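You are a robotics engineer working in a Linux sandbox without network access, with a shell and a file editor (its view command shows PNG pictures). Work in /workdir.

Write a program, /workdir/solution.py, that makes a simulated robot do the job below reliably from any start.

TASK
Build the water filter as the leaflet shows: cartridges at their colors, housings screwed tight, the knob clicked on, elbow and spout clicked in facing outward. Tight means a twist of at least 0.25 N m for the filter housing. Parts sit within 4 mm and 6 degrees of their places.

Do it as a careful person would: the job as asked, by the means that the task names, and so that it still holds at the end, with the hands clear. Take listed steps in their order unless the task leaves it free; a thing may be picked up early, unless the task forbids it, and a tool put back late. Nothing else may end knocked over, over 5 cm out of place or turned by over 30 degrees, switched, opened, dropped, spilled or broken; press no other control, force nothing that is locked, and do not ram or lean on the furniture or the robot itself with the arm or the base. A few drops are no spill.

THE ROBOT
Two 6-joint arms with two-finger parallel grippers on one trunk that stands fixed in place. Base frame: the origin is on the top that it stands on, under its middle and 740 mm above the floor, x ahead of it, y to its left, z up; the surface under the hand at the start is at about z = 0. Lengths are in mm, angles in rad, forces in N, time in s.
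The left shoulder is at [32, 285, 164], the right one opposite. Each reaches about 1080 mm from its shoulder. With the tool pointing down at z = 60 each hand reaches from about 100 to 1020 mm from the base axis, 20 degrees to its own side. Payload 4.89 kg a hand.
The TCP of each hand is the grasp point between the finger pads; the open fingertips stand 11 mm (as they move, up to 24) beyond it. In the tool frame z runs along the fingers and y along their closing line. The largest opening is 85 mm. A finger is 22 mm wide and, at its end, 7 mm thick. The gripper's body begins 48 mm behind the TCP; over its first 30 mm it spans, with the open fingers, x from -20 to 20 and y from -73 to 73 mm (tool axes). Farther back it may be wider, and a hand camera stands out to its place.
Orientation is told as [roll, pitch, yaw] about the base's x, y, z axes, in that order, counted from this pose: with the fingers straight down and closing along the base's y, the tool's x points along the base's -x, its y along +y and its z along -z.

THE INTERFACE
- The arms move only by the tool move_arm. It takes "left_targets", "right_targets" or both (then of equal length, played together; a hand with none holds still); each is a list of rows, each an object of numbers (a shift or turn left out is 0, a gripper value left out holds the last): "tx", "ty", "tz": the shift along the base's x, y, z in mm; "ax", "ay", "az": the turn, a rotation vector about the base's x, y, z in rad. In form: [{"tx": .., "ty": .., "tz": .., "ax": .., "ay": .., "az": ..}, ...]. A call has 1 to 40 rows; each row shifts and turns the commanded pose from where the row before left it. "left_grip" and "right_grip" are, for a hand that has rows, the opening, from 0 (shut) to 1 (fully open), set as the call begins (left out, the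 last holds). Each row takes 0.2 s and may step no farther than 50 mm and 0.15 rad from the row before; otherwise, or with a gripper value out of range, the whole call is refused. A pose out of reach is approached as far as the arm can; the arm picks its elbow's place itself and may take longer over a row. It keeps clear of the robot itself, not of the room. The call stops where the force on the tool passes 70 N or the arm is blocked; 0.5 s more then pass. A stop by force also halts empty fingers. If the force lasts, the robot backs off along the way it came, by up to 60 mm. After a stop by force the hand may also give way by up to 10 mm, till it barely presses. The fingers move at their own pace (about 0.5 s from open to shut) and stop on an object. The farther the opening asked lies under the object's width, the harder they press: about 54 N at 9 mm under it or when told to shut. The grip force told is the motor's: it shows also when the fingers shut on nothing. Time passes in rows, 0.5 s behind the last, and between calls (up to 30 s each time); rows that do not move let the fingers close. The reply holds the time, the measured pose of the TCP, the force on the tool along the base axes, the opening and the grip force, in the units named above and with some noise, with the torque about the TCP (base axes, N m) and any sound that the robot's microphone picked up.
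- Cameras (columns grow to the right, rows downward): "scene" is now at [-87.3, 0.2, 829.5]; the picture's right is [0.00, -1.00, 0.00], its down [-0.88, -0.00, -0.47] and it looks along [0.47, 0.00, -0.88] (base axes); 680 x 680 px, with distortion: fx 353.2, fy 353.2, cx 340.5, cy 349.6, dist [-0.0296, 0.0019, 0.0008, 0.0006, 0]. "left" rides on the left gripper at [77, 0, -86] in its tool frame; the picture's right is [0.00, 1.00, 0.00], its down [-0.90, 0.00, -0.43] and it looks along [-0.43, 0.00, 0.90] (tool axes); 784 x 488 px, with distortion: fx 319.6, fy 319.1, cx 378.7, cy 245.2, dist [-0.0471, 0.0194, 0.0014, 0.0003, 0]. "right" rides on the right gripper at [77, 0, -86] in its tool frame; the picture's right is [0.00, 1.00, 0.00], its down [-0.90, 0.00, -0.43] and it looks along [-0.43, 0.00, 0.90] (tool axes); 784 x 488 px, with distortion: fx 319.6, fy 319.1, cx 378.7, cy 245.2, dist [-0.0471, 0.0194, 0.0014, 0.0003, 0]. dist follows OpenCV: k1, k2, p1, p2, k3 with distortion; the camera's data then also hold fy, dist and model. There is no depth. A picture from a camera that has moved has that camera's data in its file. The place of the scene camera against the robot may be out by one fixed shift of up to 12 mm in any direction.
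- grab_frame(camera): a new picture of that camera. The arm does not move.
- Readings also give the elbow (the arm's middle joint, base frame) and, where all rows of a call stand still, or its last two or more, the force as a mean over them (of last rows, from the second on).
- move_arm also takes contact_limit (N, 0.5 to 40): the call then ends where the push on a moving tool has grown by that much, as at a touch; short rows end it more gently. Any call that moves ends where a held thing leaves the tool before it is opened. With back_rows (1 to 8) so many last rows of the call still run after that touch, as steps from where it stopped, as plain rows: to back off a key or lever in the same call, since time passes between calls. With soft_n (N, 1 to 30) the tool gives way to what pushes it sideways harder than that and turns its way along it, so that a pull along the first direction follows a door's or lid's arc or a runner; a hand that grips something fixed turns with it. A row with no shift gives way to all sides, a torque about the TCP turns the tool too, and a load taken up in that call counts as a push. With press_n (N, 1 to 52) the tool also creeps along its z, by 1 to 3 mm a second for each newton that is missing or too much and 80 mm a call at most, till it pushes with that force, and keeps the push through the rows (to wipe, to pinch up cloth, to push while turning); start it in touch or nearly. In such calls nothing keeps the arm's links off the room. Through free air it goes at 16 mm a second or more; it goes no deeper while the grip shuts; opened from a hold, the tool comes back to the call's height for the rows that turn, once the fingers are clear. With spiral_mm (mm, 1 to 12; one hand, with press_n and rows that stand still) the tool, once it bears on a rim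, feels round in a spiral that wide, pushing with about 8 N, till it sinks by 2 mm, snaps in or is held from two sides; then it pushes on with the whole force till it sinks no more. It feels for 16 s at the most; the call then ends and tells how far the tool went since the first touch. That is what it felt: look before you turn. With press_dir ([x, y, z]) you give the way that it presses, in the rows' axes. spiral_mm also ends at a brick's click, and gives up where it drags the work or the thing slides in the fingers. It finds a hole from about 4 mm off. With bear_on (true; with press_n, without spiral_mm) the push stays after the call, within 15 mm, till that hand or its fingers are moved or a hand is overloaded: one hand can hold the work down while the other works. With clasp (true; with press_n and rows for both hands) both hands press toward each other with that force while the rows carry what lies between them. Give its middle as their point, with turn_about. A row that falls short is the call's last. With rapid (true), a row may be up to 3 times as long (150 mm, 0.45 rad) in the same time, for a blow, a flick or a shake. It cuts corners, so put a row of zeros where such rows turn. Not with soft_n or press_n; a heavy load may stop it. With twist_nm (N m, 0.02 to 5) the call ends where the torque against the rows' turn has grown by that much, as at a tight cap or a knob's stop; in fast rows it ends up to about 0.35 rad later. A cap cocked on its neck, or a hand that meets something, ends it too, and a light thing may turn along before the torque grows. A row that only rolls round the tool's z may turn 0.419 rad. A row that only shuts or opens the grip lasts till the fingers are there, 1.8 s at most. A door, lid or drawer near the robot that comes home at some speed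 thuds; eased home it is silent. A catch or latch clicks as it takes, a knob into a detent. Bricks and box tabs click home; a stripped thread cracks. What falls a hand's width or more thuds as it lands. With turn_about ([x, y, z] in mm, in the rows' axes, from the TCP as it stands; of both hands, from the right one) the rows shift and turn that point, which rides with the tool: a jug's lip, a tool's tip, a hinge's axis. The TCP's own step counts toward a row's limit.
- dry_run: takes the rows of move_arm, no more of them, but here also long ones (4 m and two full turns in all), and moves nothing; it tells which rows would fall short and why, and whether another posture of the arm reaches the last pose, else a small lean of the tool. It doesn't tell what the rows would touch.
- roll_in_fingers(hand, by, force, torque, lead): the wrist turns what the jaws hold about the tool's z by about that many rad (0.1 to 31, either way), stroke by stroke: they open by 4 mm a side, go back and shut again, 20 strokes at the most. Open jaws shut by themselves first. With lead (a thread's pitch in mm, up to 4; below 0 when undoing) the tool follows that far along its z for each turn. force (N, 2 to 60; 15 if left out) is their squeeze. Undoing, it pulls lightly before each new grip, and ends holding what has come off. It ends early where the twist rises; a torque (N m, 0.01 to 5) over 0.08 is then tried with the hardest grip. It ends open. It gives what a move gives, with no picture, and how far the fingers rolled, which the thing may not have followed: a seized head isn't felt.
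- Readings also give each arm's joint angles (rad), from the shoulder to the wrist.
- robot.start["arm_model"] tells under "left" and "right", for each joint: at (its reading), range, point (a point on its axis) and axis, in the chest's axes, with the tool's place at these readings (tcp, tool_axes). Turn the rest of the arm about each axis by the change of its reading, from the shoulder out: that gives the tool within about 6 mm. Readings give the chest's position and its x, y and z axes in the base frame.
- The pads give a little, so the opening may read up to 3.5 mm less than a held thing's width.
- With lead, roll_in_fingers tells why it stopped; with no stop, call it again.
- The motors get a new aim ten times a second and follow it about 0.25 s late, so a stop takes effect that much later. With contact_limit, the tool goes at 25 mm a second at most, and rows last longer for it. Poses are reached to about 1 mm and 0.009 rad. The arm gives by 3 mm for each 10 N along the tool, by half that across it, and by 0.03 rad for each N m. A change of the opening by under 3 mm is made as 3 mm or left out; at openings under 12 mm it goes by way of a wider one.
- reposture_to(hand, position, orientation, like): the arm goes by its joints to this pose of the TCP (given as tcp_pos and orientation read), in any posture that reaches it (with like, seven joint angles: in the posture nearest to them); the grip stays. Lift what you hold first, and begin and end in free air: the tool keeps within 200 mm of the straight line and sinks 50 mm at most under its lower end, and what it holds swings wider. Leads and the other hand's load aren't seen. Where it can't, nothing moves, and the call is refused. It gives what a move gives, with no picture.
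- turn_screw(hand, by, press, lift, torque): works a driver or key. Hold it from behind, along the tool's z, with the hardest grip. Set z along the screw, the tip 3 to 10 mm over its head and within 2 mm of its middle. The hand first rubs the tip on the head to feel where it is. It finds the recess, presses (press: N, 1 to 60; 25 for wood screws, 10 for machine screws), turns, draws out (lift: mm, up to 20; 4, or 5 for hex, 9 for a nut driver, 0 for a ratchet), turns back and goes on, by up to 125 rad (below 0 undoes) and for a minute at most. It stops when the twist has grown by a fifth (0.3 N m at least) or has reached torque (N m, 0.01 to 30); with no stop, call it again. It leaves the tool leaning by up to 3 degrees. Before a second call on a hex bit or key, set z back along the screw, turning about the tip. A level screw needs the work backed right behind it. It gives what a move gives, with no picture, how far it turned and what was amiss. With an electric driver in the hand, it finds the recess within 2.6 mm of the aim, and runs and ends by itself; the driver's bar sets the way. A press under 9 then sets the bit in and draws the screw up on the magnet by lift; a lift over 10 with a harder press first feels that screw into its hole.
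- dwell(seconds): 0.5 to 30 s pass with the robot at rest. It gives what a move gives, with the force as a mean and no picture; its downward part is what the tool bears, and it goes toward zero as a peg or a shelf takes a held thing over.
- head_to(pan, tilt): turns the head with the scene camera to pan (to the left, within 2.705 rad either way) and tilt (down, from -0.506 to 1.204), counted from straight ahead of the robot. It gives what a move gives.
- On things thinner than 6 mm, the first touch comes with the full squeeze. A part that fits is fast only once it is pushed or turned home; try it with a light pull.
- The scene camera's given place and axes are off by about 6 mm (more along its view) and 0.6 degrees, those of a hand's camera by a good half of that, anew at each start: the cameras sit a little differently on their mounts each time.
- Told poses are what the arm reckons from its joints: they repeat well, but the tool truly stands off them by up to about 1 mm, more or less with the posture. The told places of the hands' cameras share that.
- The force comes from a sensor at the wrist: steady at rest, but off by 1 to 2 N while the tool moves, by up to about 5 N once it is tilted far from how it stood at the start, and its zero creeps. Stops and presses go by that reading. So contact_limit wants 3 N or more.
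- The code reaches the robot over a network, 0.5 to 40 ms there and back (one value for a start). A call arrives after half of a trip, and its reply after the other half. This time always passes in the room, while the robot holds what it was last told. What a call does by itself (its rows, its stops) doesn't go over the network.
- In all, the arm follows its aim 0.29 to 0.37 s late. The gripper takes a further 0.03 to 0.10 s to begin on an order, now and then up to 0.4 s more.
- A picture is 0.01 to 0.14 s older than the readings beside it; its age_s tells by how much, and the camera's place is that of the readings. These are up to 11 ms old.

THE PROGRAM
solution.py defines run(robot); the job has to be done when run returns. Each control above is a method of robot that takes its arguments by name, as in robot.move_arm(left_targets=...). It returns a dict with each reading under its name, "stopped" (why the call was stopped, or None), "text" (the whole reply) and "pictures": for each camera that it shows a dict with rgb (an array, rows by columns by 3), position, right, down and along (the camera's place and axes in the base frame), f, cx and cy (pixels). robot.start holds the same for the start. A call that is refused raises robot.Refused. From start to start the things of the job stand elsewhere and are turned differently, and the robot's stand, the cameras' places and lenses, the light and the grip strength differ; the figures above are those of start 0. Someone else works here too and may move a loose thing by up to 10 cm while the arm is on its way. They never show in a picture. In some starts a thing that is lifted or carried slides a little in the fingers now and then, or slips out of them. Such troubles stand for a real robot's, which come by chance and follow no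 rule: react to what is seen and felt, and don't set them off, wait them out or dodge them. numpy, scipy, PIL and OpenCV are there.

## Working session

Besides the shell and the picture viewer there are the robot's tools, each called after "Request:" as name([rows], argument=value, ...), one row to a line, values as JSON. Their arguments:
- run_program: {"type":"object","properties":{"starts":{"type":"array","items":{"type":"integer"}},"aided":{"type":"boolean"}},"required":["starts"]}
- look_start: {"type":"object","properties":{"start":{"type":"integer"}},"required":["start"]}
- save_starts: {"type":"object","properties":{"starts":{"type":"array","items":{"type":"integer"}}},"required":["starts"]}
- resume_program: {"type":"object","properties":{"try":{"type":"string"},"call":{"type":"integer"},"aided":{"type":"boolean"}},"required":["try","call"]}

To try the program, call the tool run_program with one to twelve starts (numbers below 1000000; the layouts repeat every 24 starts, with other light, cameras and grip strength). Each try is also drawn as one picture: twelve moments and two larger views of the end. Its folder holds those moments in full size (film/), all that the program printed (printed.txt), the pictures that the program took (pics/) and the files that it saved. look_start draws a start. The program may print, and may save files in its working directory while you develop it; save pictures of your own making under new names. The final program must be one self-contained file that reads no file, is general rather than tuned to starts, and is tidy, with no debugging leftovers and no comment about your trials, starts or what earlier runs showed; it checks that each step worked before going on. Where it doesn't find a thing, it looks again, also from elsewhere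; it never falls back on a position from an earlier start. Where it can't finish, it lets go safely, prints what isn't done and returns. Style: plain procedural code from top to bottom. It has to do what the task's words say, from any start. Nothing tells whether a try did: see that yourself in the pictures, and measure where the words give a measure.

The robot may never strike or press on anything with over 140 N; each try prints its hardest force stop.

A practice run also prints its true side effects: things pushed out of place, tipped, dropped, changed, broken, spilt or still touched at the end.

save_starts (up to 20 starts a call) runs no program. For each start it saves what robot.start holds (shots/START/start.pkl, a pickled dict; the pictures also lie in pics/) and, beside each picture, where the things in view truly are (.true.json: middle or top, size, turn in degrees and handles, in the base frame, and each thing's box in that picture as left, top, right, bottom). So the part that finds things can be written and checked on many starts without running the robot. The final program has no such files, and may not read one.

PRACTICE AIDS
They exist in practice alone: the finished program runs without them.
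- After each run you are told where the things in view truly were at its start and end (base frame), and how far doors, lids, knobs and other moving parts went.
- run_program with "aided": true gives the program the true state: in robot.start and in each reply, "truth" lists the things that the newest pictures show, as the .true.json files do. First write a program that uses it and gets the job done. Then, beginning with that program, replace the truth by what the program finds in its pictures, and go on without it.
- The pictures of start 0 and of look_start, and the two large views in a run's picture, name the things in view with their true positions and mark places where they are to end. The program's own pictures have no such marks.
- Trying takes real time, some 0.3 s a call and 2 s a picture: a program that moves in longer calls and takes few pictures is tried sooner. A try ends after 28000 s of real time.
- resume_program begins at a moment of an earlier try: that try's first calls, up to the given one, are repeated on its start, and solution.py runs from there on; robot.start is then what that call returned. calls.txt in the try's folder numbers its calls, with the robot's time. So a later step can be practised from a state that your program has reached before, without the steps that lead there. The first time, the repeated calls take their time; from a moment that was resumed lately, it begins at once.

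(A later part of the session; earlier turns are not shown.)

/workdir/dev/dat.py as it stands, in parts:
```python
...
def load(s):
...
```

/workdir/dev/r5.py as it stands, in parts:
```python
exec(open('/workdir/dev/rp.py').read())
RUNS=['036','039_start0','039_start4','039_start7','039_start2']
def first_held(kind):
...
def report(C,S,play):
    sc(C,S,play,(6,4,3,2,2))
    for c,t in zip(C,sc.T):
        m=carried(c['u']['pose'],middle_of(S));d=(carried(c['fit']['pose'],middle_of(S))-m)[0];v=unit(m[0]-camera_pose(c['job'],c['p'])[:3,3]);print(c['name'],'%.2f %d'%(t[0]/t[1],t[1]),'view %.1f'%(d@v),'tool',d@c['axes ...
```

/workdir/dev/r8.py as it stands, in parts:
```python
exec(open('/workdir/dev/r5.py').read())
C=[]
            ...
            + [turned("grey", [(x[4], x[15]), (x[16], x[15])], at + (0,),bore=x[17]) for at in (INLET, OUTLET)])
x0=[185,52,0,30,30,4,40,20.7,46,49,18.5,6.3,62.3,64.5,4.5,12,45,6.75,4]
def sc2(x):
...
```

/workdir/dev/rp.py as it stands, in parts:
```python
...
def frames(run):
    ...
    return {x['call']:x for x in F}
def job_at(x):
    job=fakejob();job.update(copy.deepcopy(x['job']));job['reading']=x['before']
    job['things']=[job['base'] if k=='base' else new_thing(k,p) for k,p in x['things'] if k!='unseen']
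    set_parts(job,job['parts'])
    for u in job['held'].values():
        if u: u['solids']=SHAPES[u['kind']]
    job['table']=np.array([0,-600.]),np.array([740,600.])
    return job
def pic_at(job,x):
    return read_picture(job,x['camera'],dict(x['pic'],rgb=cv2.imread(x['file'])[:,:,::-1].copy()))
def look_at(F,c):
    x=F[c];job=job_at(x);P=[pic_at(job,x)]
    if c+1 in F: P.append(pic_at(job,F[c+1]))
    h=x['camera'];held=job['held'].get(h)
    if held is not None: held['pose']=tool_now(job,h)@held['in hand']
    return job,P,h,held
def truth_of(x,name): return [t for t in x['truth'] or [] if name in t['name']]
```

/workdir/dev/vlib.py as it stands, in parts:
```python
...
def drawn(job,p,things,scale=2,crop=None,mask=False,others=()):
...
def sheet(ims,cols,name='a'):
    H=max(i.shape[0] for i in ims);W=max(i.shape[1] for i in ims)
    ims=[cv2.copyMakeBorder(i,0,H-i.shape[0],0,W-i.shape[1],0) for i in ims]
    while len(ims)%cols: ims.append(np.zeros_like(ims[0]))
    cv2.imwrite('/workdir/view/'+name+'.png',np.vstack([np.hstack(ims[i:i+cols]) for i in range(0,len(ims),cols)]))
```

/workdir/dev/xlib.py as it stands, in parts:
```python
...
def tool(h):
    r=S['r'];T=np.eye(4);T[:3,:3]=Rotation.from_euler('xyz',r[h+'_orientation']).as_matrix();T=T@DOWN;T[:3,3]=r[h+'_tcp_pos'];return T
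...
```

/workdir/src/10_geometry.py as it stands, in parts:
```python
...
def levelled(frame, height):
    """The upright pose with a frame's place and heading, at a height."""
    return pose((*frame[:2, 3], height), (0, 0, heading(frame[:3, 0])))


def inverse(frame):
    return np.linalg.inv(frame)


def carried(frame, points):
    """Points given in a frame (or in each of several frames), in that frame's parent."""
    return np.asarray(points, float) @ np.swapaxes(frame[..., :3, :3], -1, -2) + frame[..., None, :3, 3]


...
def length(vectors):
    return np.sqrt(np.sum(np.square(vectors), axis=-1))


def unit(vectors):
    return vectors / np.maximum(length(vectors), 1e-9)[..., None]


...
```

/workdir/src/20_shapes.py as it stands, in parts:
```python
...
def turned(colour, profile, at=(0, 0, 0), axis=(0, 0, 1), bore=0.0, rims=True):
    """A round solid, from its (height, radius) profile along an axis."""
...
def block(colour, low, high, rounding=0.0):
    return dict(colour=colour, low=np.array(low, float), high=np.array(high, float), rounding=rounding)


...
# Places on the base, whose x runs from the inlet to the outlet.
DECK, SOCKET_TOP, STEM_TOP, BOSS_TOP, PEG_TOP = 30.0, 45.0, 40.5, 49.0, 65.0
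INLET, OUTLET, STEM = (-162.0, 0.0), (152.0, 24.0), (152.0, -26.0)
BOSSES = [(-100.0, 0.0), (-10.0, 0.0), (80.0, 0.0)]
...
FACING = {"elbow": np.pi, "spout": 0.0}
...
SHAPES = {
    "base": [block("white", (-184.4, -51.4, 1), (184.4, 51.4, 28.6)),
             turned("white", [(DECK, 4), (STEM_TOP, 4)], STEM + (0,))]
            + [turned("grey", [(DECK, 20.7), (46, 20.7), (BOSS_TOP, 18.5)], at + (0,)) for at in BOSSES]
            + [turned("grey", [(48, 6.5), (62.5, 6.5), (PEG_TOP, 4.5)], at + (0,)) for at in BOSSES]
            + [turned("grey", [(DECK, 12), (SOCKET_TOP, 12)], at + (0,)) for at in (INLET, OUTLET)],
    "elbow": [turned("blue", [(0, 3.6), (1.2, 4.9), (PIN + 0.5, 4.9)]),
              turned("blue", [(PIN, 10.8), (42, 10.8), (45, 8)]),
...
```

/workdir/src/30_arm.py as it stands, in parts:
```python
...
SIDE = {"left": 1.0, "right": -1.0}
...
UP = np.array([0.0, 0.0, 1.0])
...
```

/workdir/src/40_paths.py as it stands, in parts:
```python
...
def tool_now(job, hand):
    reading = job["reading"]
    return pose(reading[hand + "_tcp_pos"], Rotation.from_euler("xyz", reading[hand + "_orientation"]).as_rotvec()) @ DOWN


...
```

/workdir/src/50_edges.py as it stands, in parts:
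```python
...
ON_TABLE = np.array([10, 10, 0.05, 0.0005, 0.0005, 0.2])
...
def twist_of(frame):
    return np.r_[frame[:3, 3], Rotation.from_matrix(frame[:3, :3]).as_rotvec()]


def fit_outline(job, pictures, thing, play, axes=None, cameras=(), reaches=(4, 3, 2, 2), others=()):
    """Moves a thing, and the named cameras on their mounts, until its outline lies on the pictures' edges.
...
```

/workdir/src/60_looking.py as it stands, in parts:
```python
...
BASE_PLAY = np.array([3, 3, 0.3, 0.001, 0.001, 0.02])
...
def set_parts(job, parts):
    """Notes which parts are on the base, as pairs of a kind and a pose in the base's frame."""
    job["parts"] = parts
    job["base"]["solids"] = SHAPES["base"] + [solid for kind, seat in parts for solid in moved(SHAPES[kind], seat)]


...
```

View /workdir/view/a.png

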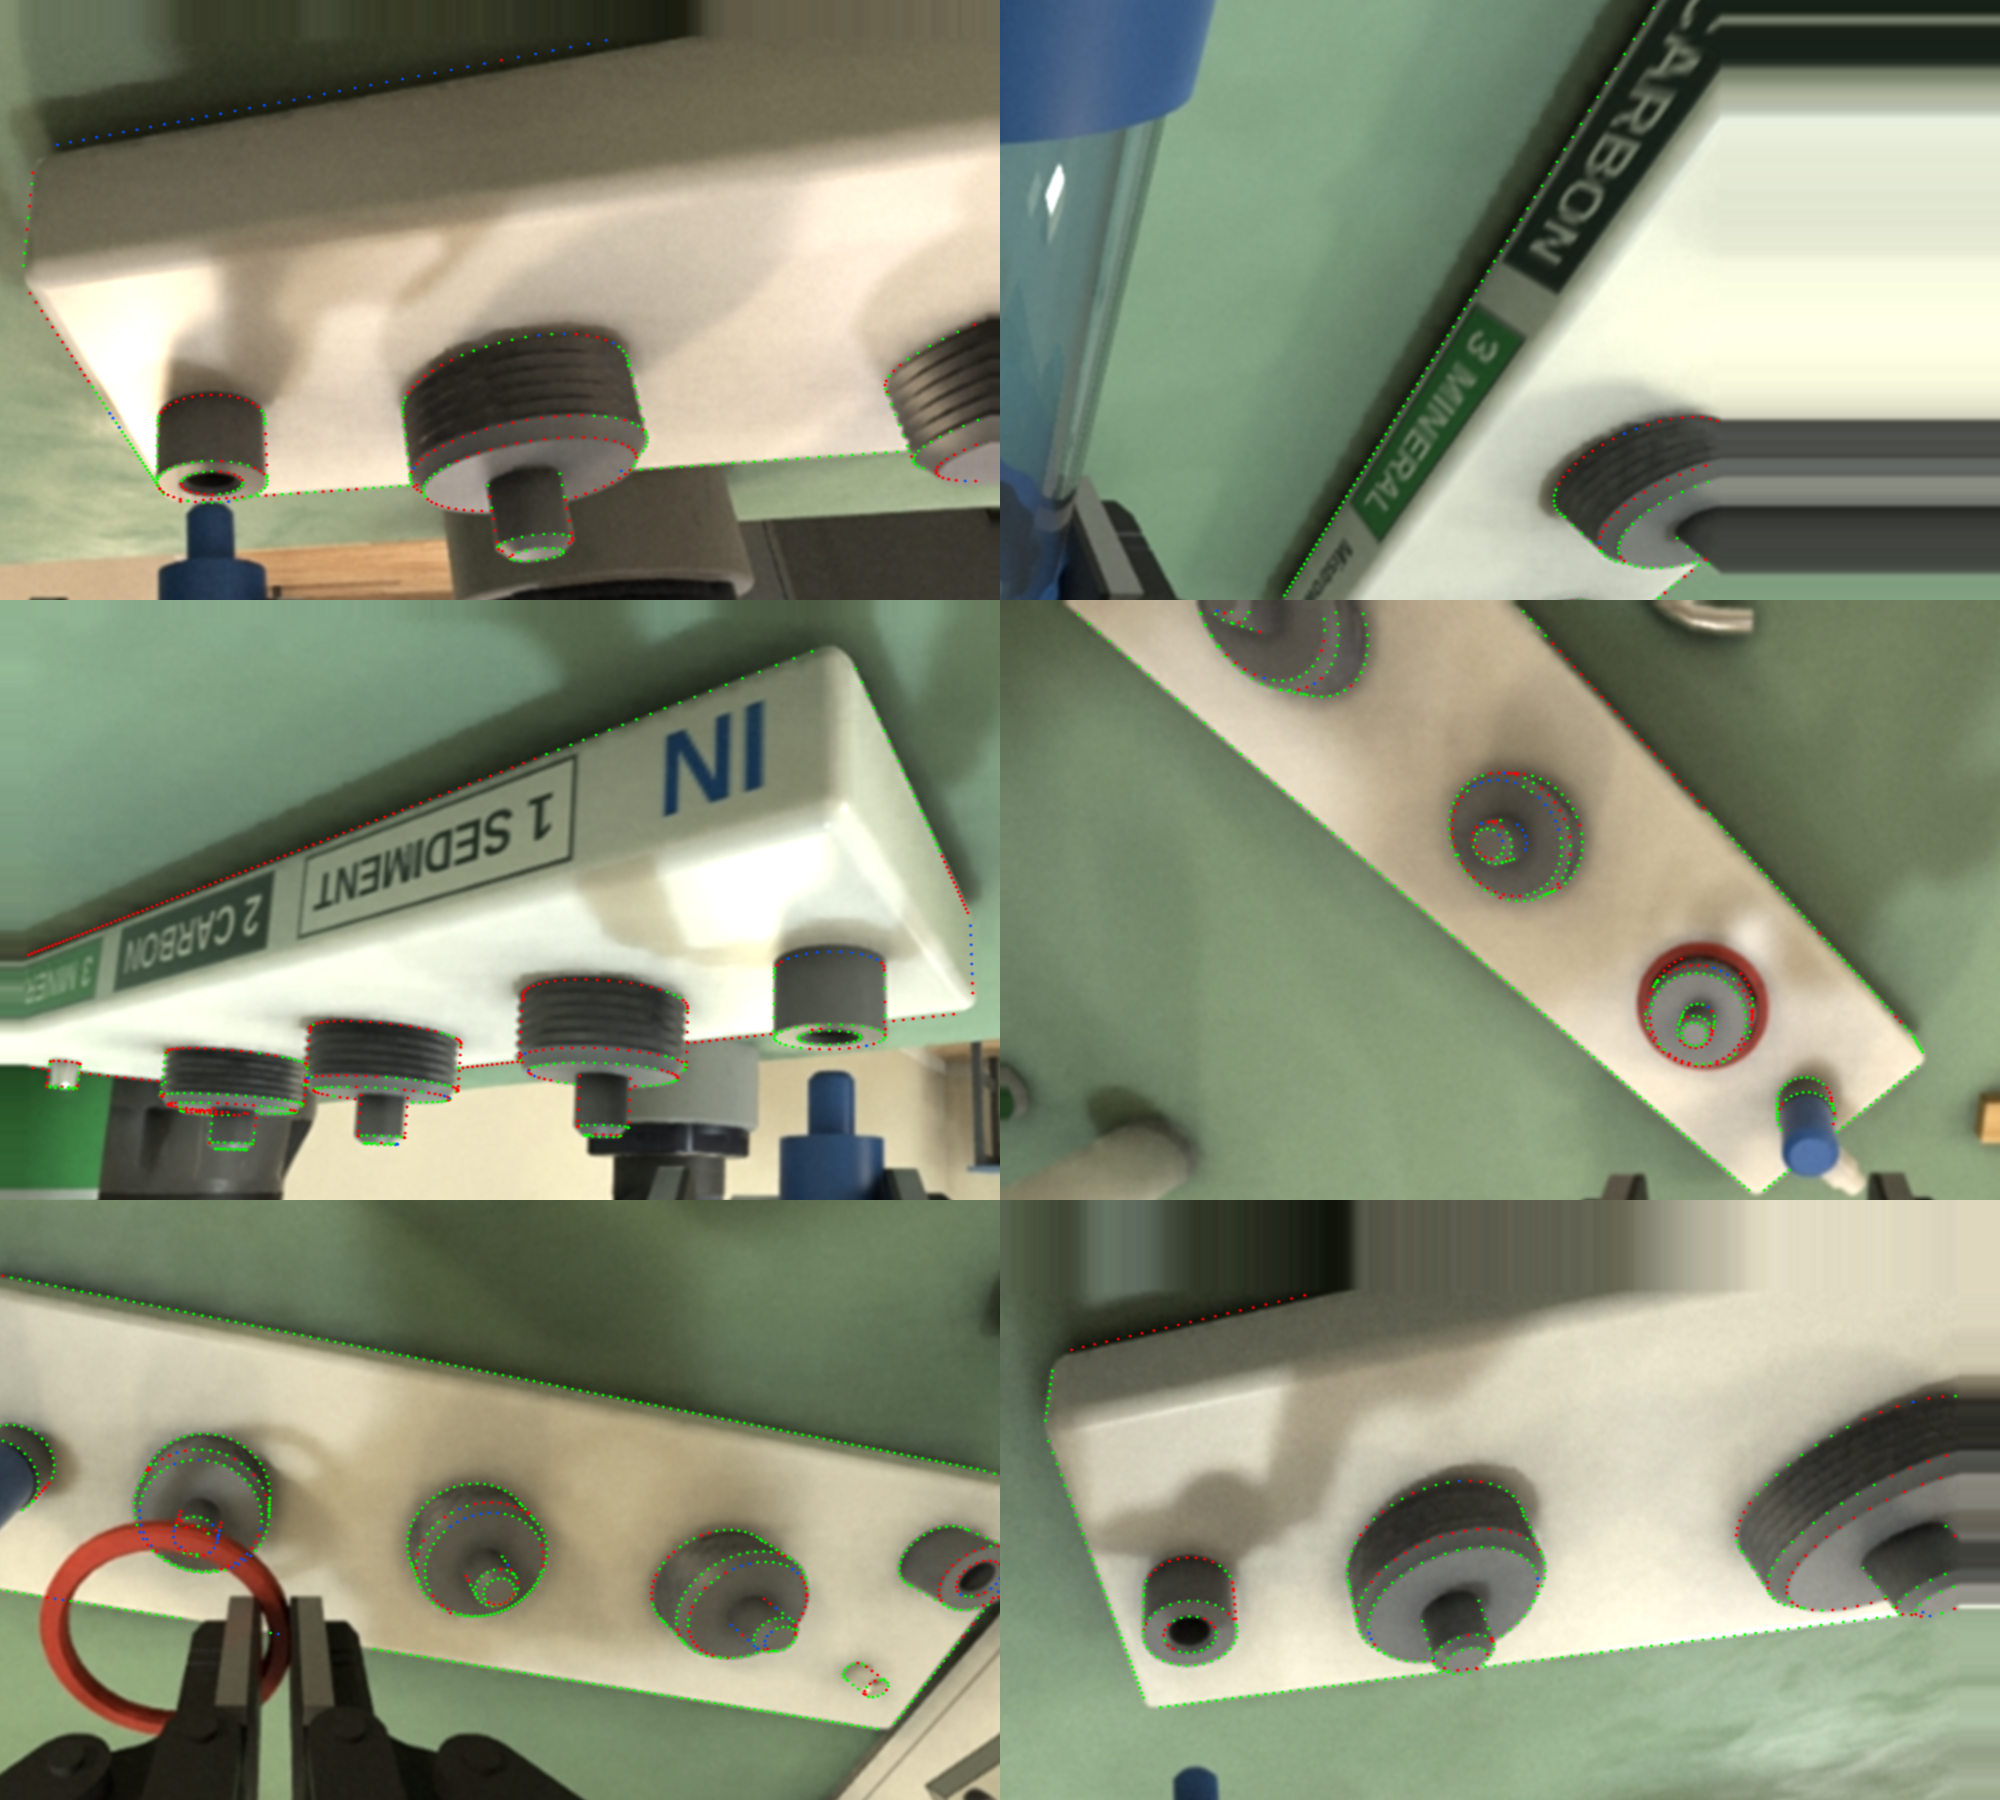

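```bash
cd /workdir; sed -i 's/^for r in 2,3,4,5,6.*$//; s/x0=\[185,52,0,30,/x0=[185,52,2,30,/' dev/r8.py; OMP_NUM_THREADS=1 timeout 570 python3 dev/r8.py 4
```

```text
25
0.6321947934871874
[185.    52.     2.4   29.2   29.6    4.    39.2   20.7   45.6   49.    18.5    6.3   61.9   64.1    4.5   12.    45.     6.75   4.  ] 0.6939294711851691
[185.    52.     2.2   29.2   29.4    4.    39.2   20.7   45.4   49.    18.5    6.5   61.9   64.1    4.5   12.    45.     6.75   4.  ] 0.7033203372889009
[185.0, 52.0, 2.2, 29.2, 29.4, 4.0, 39.2, 20.7, 45.4, 49.0, 18.5, 6.5, 61.9, 64.1, 4.5, 12.0, 45.0, 6.75, 4.0]
```

```bash
cd /workdir; python3 - <<'E'
s=open('src/20_shapes.py').read()
s=s.replace("DECK, SOCKET_TOP, STEM_TOP, BOSS_TOP, PEG_TOP = 30.0, 45.0, 40.5, 49.0, 65.0","DECK, SOCKET_TOP, STEM_TOP, BOSS_TOP, PEG_TOP = 30.0, 46.0, 40.0, 50.0, 65.0")
a=s.index('    "base": [block');b=s.index('    "elbow": [turned')
s=s[:a]+'''    "base": [block("white", (-185, -52, 3), (185, 52, DECK), rounding=4),
             turned("white", [(DECK, 4), (STEM_TOP, 4)], STEM + (0,))]
            + [turned("grey", [(DECK, 20.7), (46.3, 20.7), (BOSS_TOP, 18.5)], at + (0,)) for at in BOSSES]
            + [turned("grey", [(49.5, 6.5), (62.8, 6.5), (PEG_TOP, 4.5)], at + (0,)) for at in BOSSES]
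            + [turned("grey", [(DECK, 12), (SOCKET_TOP, 12)], at + (0,), bore=6.75) for at in (INLET, OUTLET)],
'''+s[b:]
open('src/20_shapes.py','w').write(s)
E
cat > dev/recal.py <<'E'
exec(open('/workdir/dev/rp.py').read())
M={}
for run in ['036','039_start0','039_start4','039_start7','039_start2']:
    F=frames(run);x1=F[[k for k in F if k>33][0]];job=job_at(x1);old=copy.deepcopy(job['mounts']);P=[];b0=job['base']['pose']
    for c,x in F.items():
        if 17<c<=33 and x['camera']!='scene': job['reading']=x['before'];P.append(pic_at(job,x))
    met,count=fit_outline(job,P,job['base'],ON_TABLE,cameras=list(SIDE),reaches=(6,4,3,2,2))
    print(run,met/count,twist_of(inverse(b0)@job['base']['pose'])[:2])
    for h in SIDE: print('  ',h,twist_of(job['mounts'][h])*(1,1,1,1e3,1e3,1e3),twist_of(inverse(old[h])@job['mounts'][h])*(1,1,1,1e3,1e3,1e3))
    M[x1['run']]=job['mounts']
pickle.dump(M,open('/workdir/view/mounts.pkl','wb'))
E
OMP_NUM_THREADS=1 python3 dev/recal.py
python3 - <<'E'
s=open('/workdir/dev/rp.py').read()
s=s.replace("    set_parts(job,job['parts'])\n","    set_parts(job,job['parts']);job['mounts']=copy.deepcopy(RECAL.get(x['run'],job['mounts']))\n").replace("def job_at","RECAL=pickle.load(open('/workdir/view/mounts.pkl','rb'))\ndef job_at")
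open('/workdir/dev/rp.py','w').write(s)
E
cat > dev/r10.py <<'E'
exec(open('/workdir/dev/r5.py').read())
FREE=np.array([3,3,3,.02,.005,.02])
for k in 'elbow','spout','knob','housing','ring': print(k);report(first_held(k),SHAPES[k],FREE)
E
OMP_NUM_THREADS=1 python3 dev/r10.py | cut -c1-110
```

```text
036 [0.74 0.71 0.76 0.77 0.72 0.72 0.72 0.75] [0.03 0.04]
   left [ 2.33 -2.64  1.64  8.62 -0.89 -1.32] [ 1.07  0.33 -0.58  0.99 -2.89 -2.2 ]
   right [ 3.41  0.86  1.82  1.86 -0.78 -1.41] [-1.01  0.41 -0.55  1.3   3.11 -0.41]
039_start0 [0.71 0.7  0.74 0.77 0.73 0.73 0.74 0.74] [ 0.06 -0.01]
   left [ 1.51 -0.99 -6.7  -4.79 -1.65  8.21] [ 1.05  0.66 -0.5   1.91 -3.23  0.77]
   right [-0.85  1.65 -5.57  0.38 -3.39  1.48] [-0.47  0.6  -0.39  2.09  0.66  2.16]
039_start4 [0.73 0.68 0.73 0.72 0.76 0.69 0.68 0.67] [ 0.01 -0.03]
   left [ 2.66 -1.31 -9.58  0.78 -1.95  3.44] [ 0.13  0.8  -0.32  2.2  -0.63  0.88]
   right [  2.41  -4.92 -10.36   0.29  -4.02  -1.17] [-0.02 -0.11 -0.08 -0.22 -0.19  0.91]
039_start7 [0.66 0.65 0.72 0.68 0.77 0.73 0.75 0.69] [-0.02 -0.04]
   left [ 1.29  1.14 -8.18 -0.67  2.62  2.18] [-0.64  0.34 -0.37  1.17  1.36  0.9 ]
   right [ 1.86 -1.37 -3.23  1.08  6.58  6.08] [ 0.86  0.41 -0.43  1.43 -2.58 -0.6 ]
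039_start2 [0.73 0.69 0.73 0.78 0.78 0.66 0.69 0.66] [0.01 0.11]
   left [-3.66  1.93  0.66  8.95  5.39  0.02] [ 0.02  0.37 -0.04  1.4  -0.01 -0.57]
   right [-0.67  2.15  1.98 -2.41  1.95 -5.83] [ 0.08  0.72 -0.13  2.17 -0.15 -0.58]
elbow
('036', 45) 0.79 186 view -0.3 tool [0.78 0.71 0.23] part [-0.77 -0.23 -0.72]
('039_start0', 93) 0.74 171 view 0.2 tool [0.73 1.04 0.75] part [-0.98  0.44 -1.02]
('039_start4', 61) 0.77 177 view -0.6 tool [1.24 0.79 0.23] part [-0.91 -0.53 -1.05]
('039_start7', 44) 0.73 146 view -0.1 tool [-0.31 -0.61 -0.39] part [-0.69 -0.35 -0.15]
('039_start2', 44) 0.78 148 view 0.7 tool [-0.04  0.17  0.82] part [0.23 0.79 0.17]
('039_start2', 58) 0.80 178 view 0.9 tool [0.12 0.46 1.14] part [-0.34  0.63 -1.01]
spout
('039_start0', 76) 0.50 250 view -0.0 tool [-0.22 -0.22 -0.26] part [-0.2   0.24  0.26]
('039_start0', 654) 0.75 221 view -1.5 tool [ 1.37  0.18 -0.76] part [ 0.28  1.36 -0.74]
('039_start4', 47) 0.41 353 view -0.4 tool [ 0.5  -0.36 -0.  ] part [-0.36  0.03 -0.5 ]
('039_start4', 576) 0.52 217 view -1.1 tool [ 1.55  0.59 -0.05] part [ 0.67  1.07 -1.07]
('039_start4', 659) 0.51 219 view -1.0 tool [ 0.89  1.14 -0.81] part [ 1.23  1.11 -0.07]
('039_start4', 761) 0.50 220 view -0.9 tool [1.71 1.38 0.19] part [ 1.46  0.95 -1.36]
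('039_start7', 640) 0.47 226 view -1.0 tool [ 1.72 -0.2   0.55] part [-0.14  0.81 -1.62]
('039_start7', 727) 0.57 207 view -0.8 tool [ 0.36 -0.18 -0.77] part [-0.12  0.82  0.28]
('039_start2', 631) 0.43 274 view -0.9 tool [ 0.32  0.34 -1.16] part [0.43 1.17 0.13]
knob
('036', 866) 0.62 116 view 0.2 tool [ 0.27 -0.44  0.45] part [-0.46 -0.22 -0.45]
('039_start0', 624) 0.59 105 view 0.1 tool [0.42 0.42 0.4 ] part [-0.07  0.59 -0.4 ]
('039_start4', 545) 0.71 84 view -0.7 tool [ 0.76 -0.01 -0.24] part [-0.8  -0.07 -0.04]
('039_start7', 606) 0.46 107 view -0.6 tool [ 0.65 -0.11 -0.31] part [-0.48 -0.2   0.51]
('039_start2', 579) 0.47 121 view 1.2 tool [-1.08 -0.1   0.76] part [ 0.69 -0.31 -1.08]
housing
('036', 547) 0.56 290 view 1.0 tool [0.27 0.15 1.37] part [ 0.22 -0.21 -1.37]
('036', 647) 0.78 336 view 1.3 tool [0.77 0.63 1.69] part [ 1.01  0.63 -1.56]
('036', 755) 0.73 309 view -0.5 tool [ 1.93 -0.71  0.14] part [-1.25 -0.71 -1.48]
('039_start0', 43) 0.62 606 view 0.4 tool [-0.08  0.64  0.41] part [0.38 0.64 0.17]
('039_start0', 61) 0.49 433 view 0.9 tool [0.07 0.62 0.97] part [0.96 0.62 0.15]
('039_start0', 355) 0.70 316 view 0.4 tool [1.33 1.28 0.93] part [ 0.06  1.28 -1.63]
('039_start0', 443) 0.69 303 view -0.4 tool [1.33 0.23 0.08] part [-0.87  0.23 -1.01]
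('039_start0', 533) 0.67 341 view -0.5 tool [ 1.33  0.05 -0.03] part [-0.95  0.05 -0.93]
('039_start4', 266) 0.63 348 view -0.4 tool [1.27 1.5  0.13] part [-0.34  1.5  -1.23]
('039_start4', 359) 0.61 356 view -0.5 tool [ 1.21  1.27 -0.05] part [-0.48  1.27 -1.11]
('039_start4', 447) 0.54 352 view -1.6 tool [ 1.19  0.94 -1.24] part [-1.42  0.94 -0.96]
('039_start7', 339) 0.41 339 view 2.7 tool [-1.6   0.87  2.3 ] part [ 2.77  0.87 -0.46]
('039_start7', 424) 0.35 359 view 0.9 tool [-0.73 -0.3   0.65] part [ 0.77 -0.3   0.61]
('039_start7', 516) 0.70 343 view 0.4 tool [ 0.84 -0.13  0.71] part [-0.08 -0.13 -1.09]
('039_start2', 311) 0.46 292 view 2.3 tool [-1.13  0.16  1.97] part [ 0.19  1.12 -1.97]
('039_start2', 395) 0.56 319 view 0.5 tool [ 0.1  -0.17  0.53] part [ 0.46 -0.17 -0.29]
('039_start2', 486) 0.52 314 view 0.2 tool [ 0.46 -0.15  0.33] part [ 0.14 -0.15 -0.55]
ring
('036', 214) 0.71 212 view -0.5 tool [-0.4   0.49 -0.76] part [-0.56 -0.31  0.76]
('036', 241) 0.71 214 view -0.1 tool [-1.17  0.24 -0.99] part [-1.1  -0.47  0.99]
('036', 280) 0.66 213 view -0.7 tool [-0.17  0.55 -0.86] part [-0.54  0.2   0.86]
('039_start0', 199) 0.66 208 view -0.2 tool [-0.31  0.08 -0.42] part [-0.18 -0.27  0.42]
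('039_start0', 227) 0.70 209 view -0.2 tool [-0.27  0.43 -0.33] part [ 0.24 -0.45  0.33]
('039_start0', 268) 0.68 208 view -0.5 tool [-0.11 -0.06 -0.7 ] part [-0.12 -0.06  0.7 ]
('039_start4', 108) 0.67 198 view 0.0 tool [-0.64  0.84 -0.24] part [ 0.97 -0.43  0.24]
('039_start4', 150) 0.69 197 view -0.2 tool [-0.09  0.91 -0.53] part [-0.86  0.32  0.53]
('039_start4', 177) 0.17 222 view -0.9 tool [-0.73  0.21 -1.62] part [ 0.49 -0.02  1.72]
('039_start7', 116) 0.73 199 view -0.4 tool [-0.11  0.16 -0.52] part [-0.15 -0.11  0.52]
('039_start7', 181) 0.66 201 view -0.8 tool [-0.15  0.46 -0.92] part [-0.32  0.36  0.92]
('039_start7', 240) 0.74 206 view -0.0 tool [ 0.27 -0.52  0.05] part [ 0.24  0.53 -0.05]
('039_start2', 136) 0.64 212 view 0.1 tool [-0.1   0.31 -0.04] part [-0.27  0.17  0.04]
('039_start2', 177) 0.62 214 view 0.2 tool [ 0.12 -0.1   0.34] part [-0.07  0.14 -0.34]
('039_start2', 207) 0.72 219 view 0.4 tool [-0.73 -0.15  0.  ] part [-0.33 -0.67 -0.  ]
```

```bash
cd /workdir; cat > dev/t3.py <<'E'
exec(open('/workdir/dev/rp.py').read())
for run in sys.argv[1:]:
  F=frames(run);last=-99;prev=None
  for c,x in F.items():
    h=x['camera'];held=x['job']['held'].get(h)
    if held is None or c-last<45 or held['kind'] not in FACING: continue
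    tb=truth_of(x,'base')
    job,P,h,held=look_at(F,c);P=P[:1]
    if not tb or length((held['pose'][:3,3]-carried(job['base']['pose'],(*(INLET if held['kind']=='elbow' else OUTLET),50))[0]))>15: continue
    last=c;tool=tool_now(job,h);v=unit((held['pose'][:3,3]-x['pic']['position'])*(1,1,0));A=np.array([v,np.cross(UP,v)])
    out=[]
    for play in BASE_PLAY,np.array([3,3,1,.004,.004,.02]):
        b=dict(job['base'],pose=levelled(job['base']['pose'],0));met,n=fit_outline(job,P,b,play,reaches=(6,4,2,2),others=[held])
        out+=[A@(b['pose'][:3,3]-tb[0]['centre']),b['pose'][2,3].round(1),(met/n).round(2)]
    print(run,c,held['kind'],'lean %.0f'%np.degrees(np.arccos(-tool[2,2])),'old',A@(job['base']['pose'][:3,3]-tb[0]['centre']),*out)
E
OMP_NUM_THREADS=1 python3 dev/t3.py 036 039_start0 039_start4 039_start7 039_start2
L(){ awk -v a=$2 -v b=$3 '$1>=a && $1<=b' runs/$1/log.txt | grep -v "  base " | cut -c1-150; }; echo S4; L 039_start4 95 191; echo S7; L 039_start7 101 212
```

```text
036 49 elbow lean 46 old [1.95 1.69] [1.13 1.15] 0.9 [0.78] [0.96 1.13] 1.1 [0.78]
036 97 elbow lean 47 old [0.75 1.63] [1.04 1.2 ] 1.0 [0.78] [0.84 1.16] 1.3 [0.8]
036 142 elbow lean 46 old [0.99 1.57] [1.16 1.11] 0.8 [0.76] [0.97 1.07] 1.0 [0.77]
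039_start0 96 elbow lean 57 old [1.62 0.95] [-1.59  0.88] -0.8 [0.81] [-1.41  1.01] -1.0 [0.82]
039_start0 141 elbow lean 58 old [3.3  1.22] [-1.45  0.72] -0.7 [0.8] [-1.28  0.85] -0.9 [0.83]
039_start0 659 spout lean 58 old [0.93 0.08] [-0.2   0.31] 0.6 [0.65] [-0.19  0.57] 0.7 [0.69]
039_start4 66 elbow lean 46 old [-0.98  0.75] [-1.01  0.73] -0.1 [0.74] [-1.15  0.7 ] 0.0 [0.74]
039_start4 579 spout lean 46 old [-0.46  0.21] [-0.61  0.06] 0.1 [0.71] [-0.7   0.05] 0.1 [0.71]
039_start4 664 spout lean 44 old [-0.38  0.53] [-0.64  0.61] 0.8 [0.71] [-0.7   0.53] 0.8 [0.71]
039_start4 711 spout lean 44 old [-0.3   0.59] [-0.7   0.72] 0.8 [0.7] [-0.76  0.64] 0.8 [0.7]
039_start4 766 spout lean 46 old [-0.22  0.55] [-0.69  0.51] 0.7 [0.7] [-0.78  0.41] 0.8 [0.69]
039_start4 814 spout lean 46 old [-0.26  0.54] [-0.71  0.61] 0.5 [0.7] [-0.79  0.53] 0.5 [0.69]
039_start7 49 elbow lean 69 old [-0.52  1.32] [-1.07  1.22] 0.0 [0.6] [-1.07  1.25] 0.0 [0.6]
039_start7 642 spout lean 46 old [0.   0.11] [-0.48 -0.23] -0.2 [0.62] [-0.49 -0.2 ] -0.2 [0.62]
039_start7 689 spout lean 45 old [-0.08 -0.2 ] [-0.48  0.2 ] -0.3 [0.64] [-0.55  0.21] -0.4 [0.64]
039_start2 61 elbow lean 34 old [-1.25 -0.46] [-1.25 -0.6 ] -0.6 [0.8] [-1.07 -0.62] -0.8 [0.81]
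039_start2 636 spout lean 69 old [ 0.66 -0.36] [-0.76 -0.53] -0.5 [0.64] [-0.96 -0.52] -0.6 [0.67]
S4
  95   inspect elbow [0.51 0.49] [ 0.11  0.23 -0.02  0.28  0.36  0.11] [-0.74 -0.76  0.1  -0.95  1.6   1.17]
  95 == step 1 ring 229.7
  95 fetch ring left [ 190.39 -252.5    12.  ] lie [-0.  0. -1.] merit 7.1
 100   locate ring True 0.88 667 0.82
 103   feel [-0.46 -0.28  3.64] [0.2, -0.4, 0.8] stopped in row 27 (left hand): the force
 105   closed ring 7.2 52.2
 108   held [0.71 0.62 0.68] 0 [-0.23  0.86  0.03  0.16 -0.06  0.02]
 108   line up [  0.64  -1.71 -35.06]
 112   held [0.75 0.77 0.76] 0 [ 0.06  0.3   0.13  0.16 -0.11  0.02]
 112   line up [0.05 0.22 0.51]
 115   feel [-0.06  0.73  0.98] [-0.1, -0.7, 0.0] 
 116   held [0.79 0.79 0.79] 0 [-0.06 -0.2  -0.05  0.11 -0.07 -0.  ]
 116   line up [ 0.08 -0.68 -1.08]
 120   held [0.79 0.79 0.78] 0 [ 0.11  0.01  0.08  0.11 -0.05  0.01]
 120   line up [-0.41  0.32  0.08]
 127   inspect ring [0.82 0.85] [ 0.79 -1.51 -4.29 -0.98  1.45 -0.12] [ 0.86  1.37  2.56 -4.81  0.48  6.42]
 130   inspect ring [0.86 0.87] [ 0.39 -1.38 -2.69 -4.53  0.22  0.01] [ 0.38 -1.37 -2.64 -4.46  0.3   0.02]
 136   feel [ 0.91 -0.54 28.96] [0.2, -0.2, 0.8] stopped in row 8 (left hand): the force 
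 139   inspect ring [0.89 0.89] [ 0.41 -1.23 -2.1  -4.37  0.12 -0.  ] [ 0.4  -0.5  -0.11 -4.37  0.58  5.06]
 139 == step 2 ring 302.9
 139 fetch ring left [ 193.99 -337.03   12.  ] lie [ 0.  0. -1.] merit 6.9
 143   locate ring True 0.88 647 0.75
 145   feel [0.3  0.13 3.74] [-0.5, -0.4, 1.3] stopped in row 26 (left hand): the force
 147   closed ring 7.2 53.1
 150   held [0.71 0.7  0.69] 0 [ 0.27  0.86 -0.07  0.12  0.06  0.01]
 150   line up [  1.06   0.81 -34.3 ]
 153   held [0.7  0.65 0.64] 0 [ 0.59  0.07  0.03 -0.02 -0.03  1.3 ]
 153   line up [-0.33  0.18 -0.07]
 155   feel [ 0.5  -0.43  0.77] [0.1, -0.2, 0.1] 
 156   held [0.69 0.63 0.64] 0 [ 0.55  0.12 -0.03 -0.02 -0.01  1.39]
 156   line up [-0.43  0.24 -0.82]
 163   inspect ring [0.81 0.8 ] [-0.49  0.04 -2.98  4.34 -0.14 -0.06] [ -0.41  -3.31   6.64   2.52   0.6  -10.02]
 163 == step 3 ring 338.3
 163 fetch ring left [ 198.2  -421.51   11.99] lie [-0.17 -0.   -0.99] merit -2.9
 167   locate ring True 0.9 615 0.72
 169   feel [-0.67 -0.5   4.03] [-0.5, -0.1, 2.0] stopped in row 26 (left hand): the force
 174   closed ring 5.5 50.7
 177   held [0.16 0.31 0.58] 2 [-5.41  0.76 -0.33 -0.33  9.84 -0.01]
 177   line up [ -1.25  -4.1  -37.65]
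 181   held [0.53 0.49 0.52] 0 [-0.1  -0.02 -0.09 -0.16  0.01  0.04]
 181   line up [-0.38 -0.32 -0.06]
 183   feel [-0.22  0.05  0.81] [-0.7, 0.2, -0.8] 
 184   held [0.59 0.59 0.6 ] 0 [ 0.23  0.17  0.02 -0.09 -0.02 -0.  ]
 184   line up [ 0.44  0.01 -0.8 ]
 191   inspect ring [0.68 0.67] [ 0.92 -0.37 -3.09 -1.55 -5.9   0.03] [-1.79  0.61  1.04 -1.92 -5.3  -6.15]
 191 == step 4 white cartridge 383.3
 191 fetch white cartridge left [149.88 187.93  -0.  ] lie [ 0.  0. -1.] merit 7.9
S7
 101   inspect elbow [0.47 0.47] [-0.26 -0.06 -1.39 -0.28  0.08  0.51] [ 0.34  0.74 -0.49  0.77 -0.28 -0.3 ]
 101 == step 1 ring 220.5
 101 fetch ring left [ 273.76 -350.73   12.  ] lie [-0. -0. -1.] merit 6.9
 106   locate ring True 0.89 628 0.74
 111   feel [ 0.34 -0.54  3.23] [0.1, -0.2, 1.0] stopped in row 29 (left hand): the force
 113   closed ring 7.1 60.7
 116   held [0.78 0.78 0.79] 0 [-0.14  0.59 -0.06  0.04  0.01 -0.  ]
 116   line up [ -0.29   0.92 -35.06]
 118   held [0.82 0.81 0.81] 0 [ 0.04 -0.34 -0.02  0.02  0.03 -0.02]
 118   line up [ 0.44 -0.07 -0.39]
 123   feel [ 0.4 -0.5  0.8] [0.0, -0.8, -0.1] 
 124   held [0.82 0.79 0.8 ] 0 [-0.21  0.31 -0.08 -0.01  0.02 -0.  ]
 124   line up [ 0.11  0.35 -0.82]
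 130   inspect ring [0.85 0.86] [-0.44 -0.69 -1.18  2.33  1.54 -0.11] [ 1.42 -2.02  5.25  1.98  1.    6.25]
 133   inspect ring [0.84 0.84] [ 0.57 -1.07 -1.97 -4.1   0.67 -0.  ] [ 0.53 -0.96 -1.6  -4.62  0.76  4.79]
 139   feel [ 0.56 -1.08 29.06] [-0.4, 0.0, 1.7] stopped in row 9 (left hand): the force 
 142   inspect ring [0.86 0.86] [ 0.49 -1.21 -1.97 -4.12  0.96  0.03] [  0.55  -0.47  -0.72 -28.67   0.32  -0.62]
 145   inspect ring [0.87 0.89] [-1.17 -0.48 -2.14  1.33  4.2   0.02] [ 0.23 -0.5   1.42 -2.47 27.43 -7.25]
 151   feel [ 0.05 -0.23 28.66] [-0.4, -1.2, 1.6] stopped in row 8 (left hand): the force 
 154   inspect ring [0.88 0.89] [-1.14 -0.68 -1.85  0.88  3.9  -0.13] [ 0.89 -0.42  3.71  0.52  3.67  5.99]
 157   inspect ring [0.89 0.89] [-0.05 -0.93 -1.49  1.83 -3.74  0.05] [-2.63 -1.51  6.56  1.75 -2.92 -6.64]
 163   feel [-0.22  0.3  28.86] [-0.6, -0.7, 1.6] stopped in row 8 (left hand): the force 
 166   inspect ring [0.88 0.86] [-0.08 -0.97 -1.21  2.29 -3.51  0.04] [-2.58 -1.49  5.99  2.5  -2.53 -6.41]
 166 == step 2 ring 315.1
 166 fetch ring left [ 265.52 -434.99   12.01] lie [ 0.  0. -1.] merit 6.7
 170   locate ring True 0.87 655 0.71
 173   feel [ 0.68 -0.44  3.32] [0.2, 0.2, 0.5] stopped in row 28 (left hand): the force
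 178   closed ring 7.6 60.3
 181   held [0.72 0.36 0.41] 0 [-0.67  0.84 -0.2   0.08 -0.03  0.87]
 181   line up [ -0.98   0.83 -33.74]
 186   held [0.76 0.76 0.75] 0 [-0.41  0.02  0.01  0.04 -0.02  1.35]
 186   line up [-0.33  0.41 -0.33]
 189   feel [-0.29 -0.14  0.32] [0.0, -0.3, 0.1] 
 190   held [0.75 0.72 0.75] 0 [ 0.36  0.19 -0.01  0.1  -0.04 -0.31]
 190   line up [ 0.24  0.29 -0.37]
 196   inspect ring [0.91 0.91] [-0.17  0.73 -1.5   2.74 -2.38 -0.09] [-0.75  0.18  0.74  3.01 -2.45 -7.15]
 196 == step 3 ring 362.4
 196 fetch ring right [ 256.66 -518.89   12.  ] lie [ 0.17 -0.   -0.99] merit 2.3
 201   locate ring True 0.9 629 0.79
 205   feel [-0.11 -0.12  4.02] [0.2, -0.1, 1.2] stopped in row 24 (right hand): the forc
 210   closed ring 5.5 58.4
 212 TROUBLE the right arm was stopped on its way joints allow a turn about the tool's z of: [2.793, -3.316]
```

```bash
cd /workdir; OMP_NUM_THREADS=1 python3 - <<'E'
exec(open('/workdir/dev/rp.py').read())
ims=[]
for run,c in ('039_start4',150),('039_start4',177),('039_start4',184),('039_start4',166),('039_start7',200),('039_start7',240):
    F=frames(run);c=min(k for k in F if k>=c);job,P,h,held=look_at(F,c);p=P[0]
    im=drawn(job,p,[],2)
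    ims.append(cv2.getRectSubPix(im,(600,500),(760.,440.)))
    print(c,[ (t['centre'],t['tilt'],t['size']) for t in truth_of(F[c],'ring')],tool_now(job,h)[:3,2:].T)
sheet(ims,3)
E
L(){ awk -v a=$2 -v b=$3 '$1>=a && $1<=b' runs/$1/log.txt | grep -E "closed|fetch|inspect|TROU" | cut -c1-150; }; L 039_start0 185 286;  L 039_start2 123 240
```

```text
150 [([248.0, -94.0, 33.0], 0, [54.0, 54.0, 5.0]), ([310.0, -29.0, 110.0], 0, [54.0, 54.0, 5.0]), ([198.0, -421.0, 15.0], 0, [54.0, 54.0, 5.0])] [[  0.    0.   -1. ]
 [289.2 -17.7 132.9]]
177 [([248.0, -94.0, 33.0], 0, [54.0, 54.0, 5.0]), ([312.0, -28.0, 33.0], 0, [54.0, 54.0, 5.0]), ([376.0, 41.0, 113.0], 10, [54.0, 54.0, 5.0])] [[  0.11   0.13  -0.99]
 [393.1   25.   134.7 ]]
184 [([248.0, -94.0, 33.0], 0, [54.0, 54.0, 5.0]), ([312.0, -28.0, 33.0], 0, [54.0, 54.0, 5.0]), ([374.0, 37.0, 64.0], 1, [54.0, 54.0, 5.0])] [[  0.23   0.25  -0.94]
 [388.5   18.2   85.4 ]]
166 [([248.0, -94.0, 33.0], 0, [54.0, 54.0, 5.0]), ([312.0, -28.0, 33.0], 0, [54.0, 54.0, 5.0]), ([198.0, -421.0, 15.0], 0, [54.0, 54.0, 5.0])] [[  -0.17   -0.01   -0.99]
 [ 208.2  -398.4   127.4 ]]
200 [([215.0, -78.0, 33.0], 0, [54.0, 54.0, 5.0]), ([303.0, -73.0, 33.0], 0, [54.0, 54.0, 5.0]), ([257.0, -518.0, 15.0], 0, [54.0, 54.0, 5.0])] [[  -0.17    0.02   -0.98]
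 [ 270.5  -496.9   126.9 ]]
240 [([215.0, -78.0, 33.0], 0, [54.0, 54.0, 5.0]), ([303.0, -73.0, 33.0], 0, [54.0, 54.0, 5.0]), ([392.0, -66.0, 111.0], 0, [54.0, 54.0, 5.0])] [[  0.   -0.   -1. ]
 [410.8 -52.6 134.1]]
 185   inspect elbow [0.64 0.66] [-0.18  0.34 -0.15  0.67  0.5  -0.57] [-0.96 -0.18  0.88  0.5   1.57 -0.07]
 185 fetch ring right [ 309.8  -431.88   11.98] lie [ 0.  0. -1.] merit 8.9
 196   closed ring 7.2 53.9
 216   inspect ring [0.85 0.85] [-1.31 -0.63 -3.31 -1.64  4.85 -0.01] [ 1.3   0.76  5.4  -2.62  4.28 -7.91]
 216 fetch ring right [ 294.69 -348.87   11.99] lie [ 0. -0. -1.] merit 8.6
 224   closed ring 7.2 53.9
 245   inspect ring [0.82 0.83] [ 0.64 -0.57 -1.38 -3.19  2.62 -0.12] [ 2.02  0.9   4.61 -3.46  2.24 -6.2 ]
 248   inspect ring [0.84 0.84] [-0.08 -0.84 -1.45 -0.99  5.36  0.03] [ 1.99  0.52  6.13 -1.    5.36  4.93]
 257   inspect ring [0.87 0.87] [-0.07 -0.78 -1.46 -1.24  4.68  0.01] [ 0.89 -0.17  1.85 -0.6   4.52  5.23]
 257 fetch ring right [ 279.5  -266.21   12.  ] lie [-0. -0. -1.] merit 8.4
 265   closed ring 7.2 54.8
 286   inspect ring [0.88 0.85] [-0.11 -0.08 -1.98 -1.85  2.97 -0.08] [ 1.7   1.32  4.55 -2.47  1.86 -5.8 ]
 286 fetch white cartridge left [358.89 120.9   -0.03] lie [ 0.  0. -1.] merit 7.7
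 123   inspect elbow [0.53 0.55] [-0.3  -0.1  -0.49  0.1   0.58  0.96] [-0.97  0.76 -0.04  1.18  1.7   0.33]
 123 fetch ring left [ 177.38 -196.22   12.  ] lie [ 0.  0. -1.] merit 7.3
 133   closed ring 7.3 52.3
 154   inspect ring [0.82 0.82] [ 0.72  0.81 -2.15  5.05  2.22 -0.01] [ 0.91 -1.46  4.57  4.32  2.04 -7.  ]
 157   inspect ring [0.88 0.89] [ 0.98  0.01 -3.18 -3.24 -2.71  0.03] [ 0.25  1.04  1.   -2.76 -2.27  3.67]
 166   inspect ring [0.91 0.9 ] [ 0.84 -0.01 -2.73 -3.12 -2.07 -0.01] [ 0.14  1.13  1.49 -3.12 -1.82  6.4 ]
 166 fetch ring left [ 210.52 -273.69   12.  ] lie [-0.  0. -1.] merit 7.1
 174   closed ring 7.6 51.8
 193   inspect ring [0.87 0.86] [ 1.63 -1.05 -3.38 -6.13  2.22  0.05] [ 1.34  1.42  3.99 -5.53  1.49 -8.19]
 193 fetch ring left [ 244.12 -351.17   12.  ] lie [-0.  0. -1.] merit 6.9
 204   closed ring 7.3 52.1
 230   inspect ring [0.84 0.85] [ 0.62 -0.84 -2.79 -2.83  2.37  0.02] [ 1.78  1.02  4.   -2.4   2.12  5.77]
 233   inspect ring [0.91 0.91] [ 0.98  0.33 -3.2   3.68 -1.62  0.01] [-0.03 -1.33  3.    3.25 -1.04 -6.63]
 240   inspect ring [0.9 0.9] [ 0.81  0.17 -2.79  2.93 -1.92  0.07] [ 0.11 -1.02  1.52  3.02 -1.37 -5.35]
 240 fetch white cartridge left [181.03 345.95  -0.  ] lie [-0.56 -0.   -0.83] merit 7.3
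```

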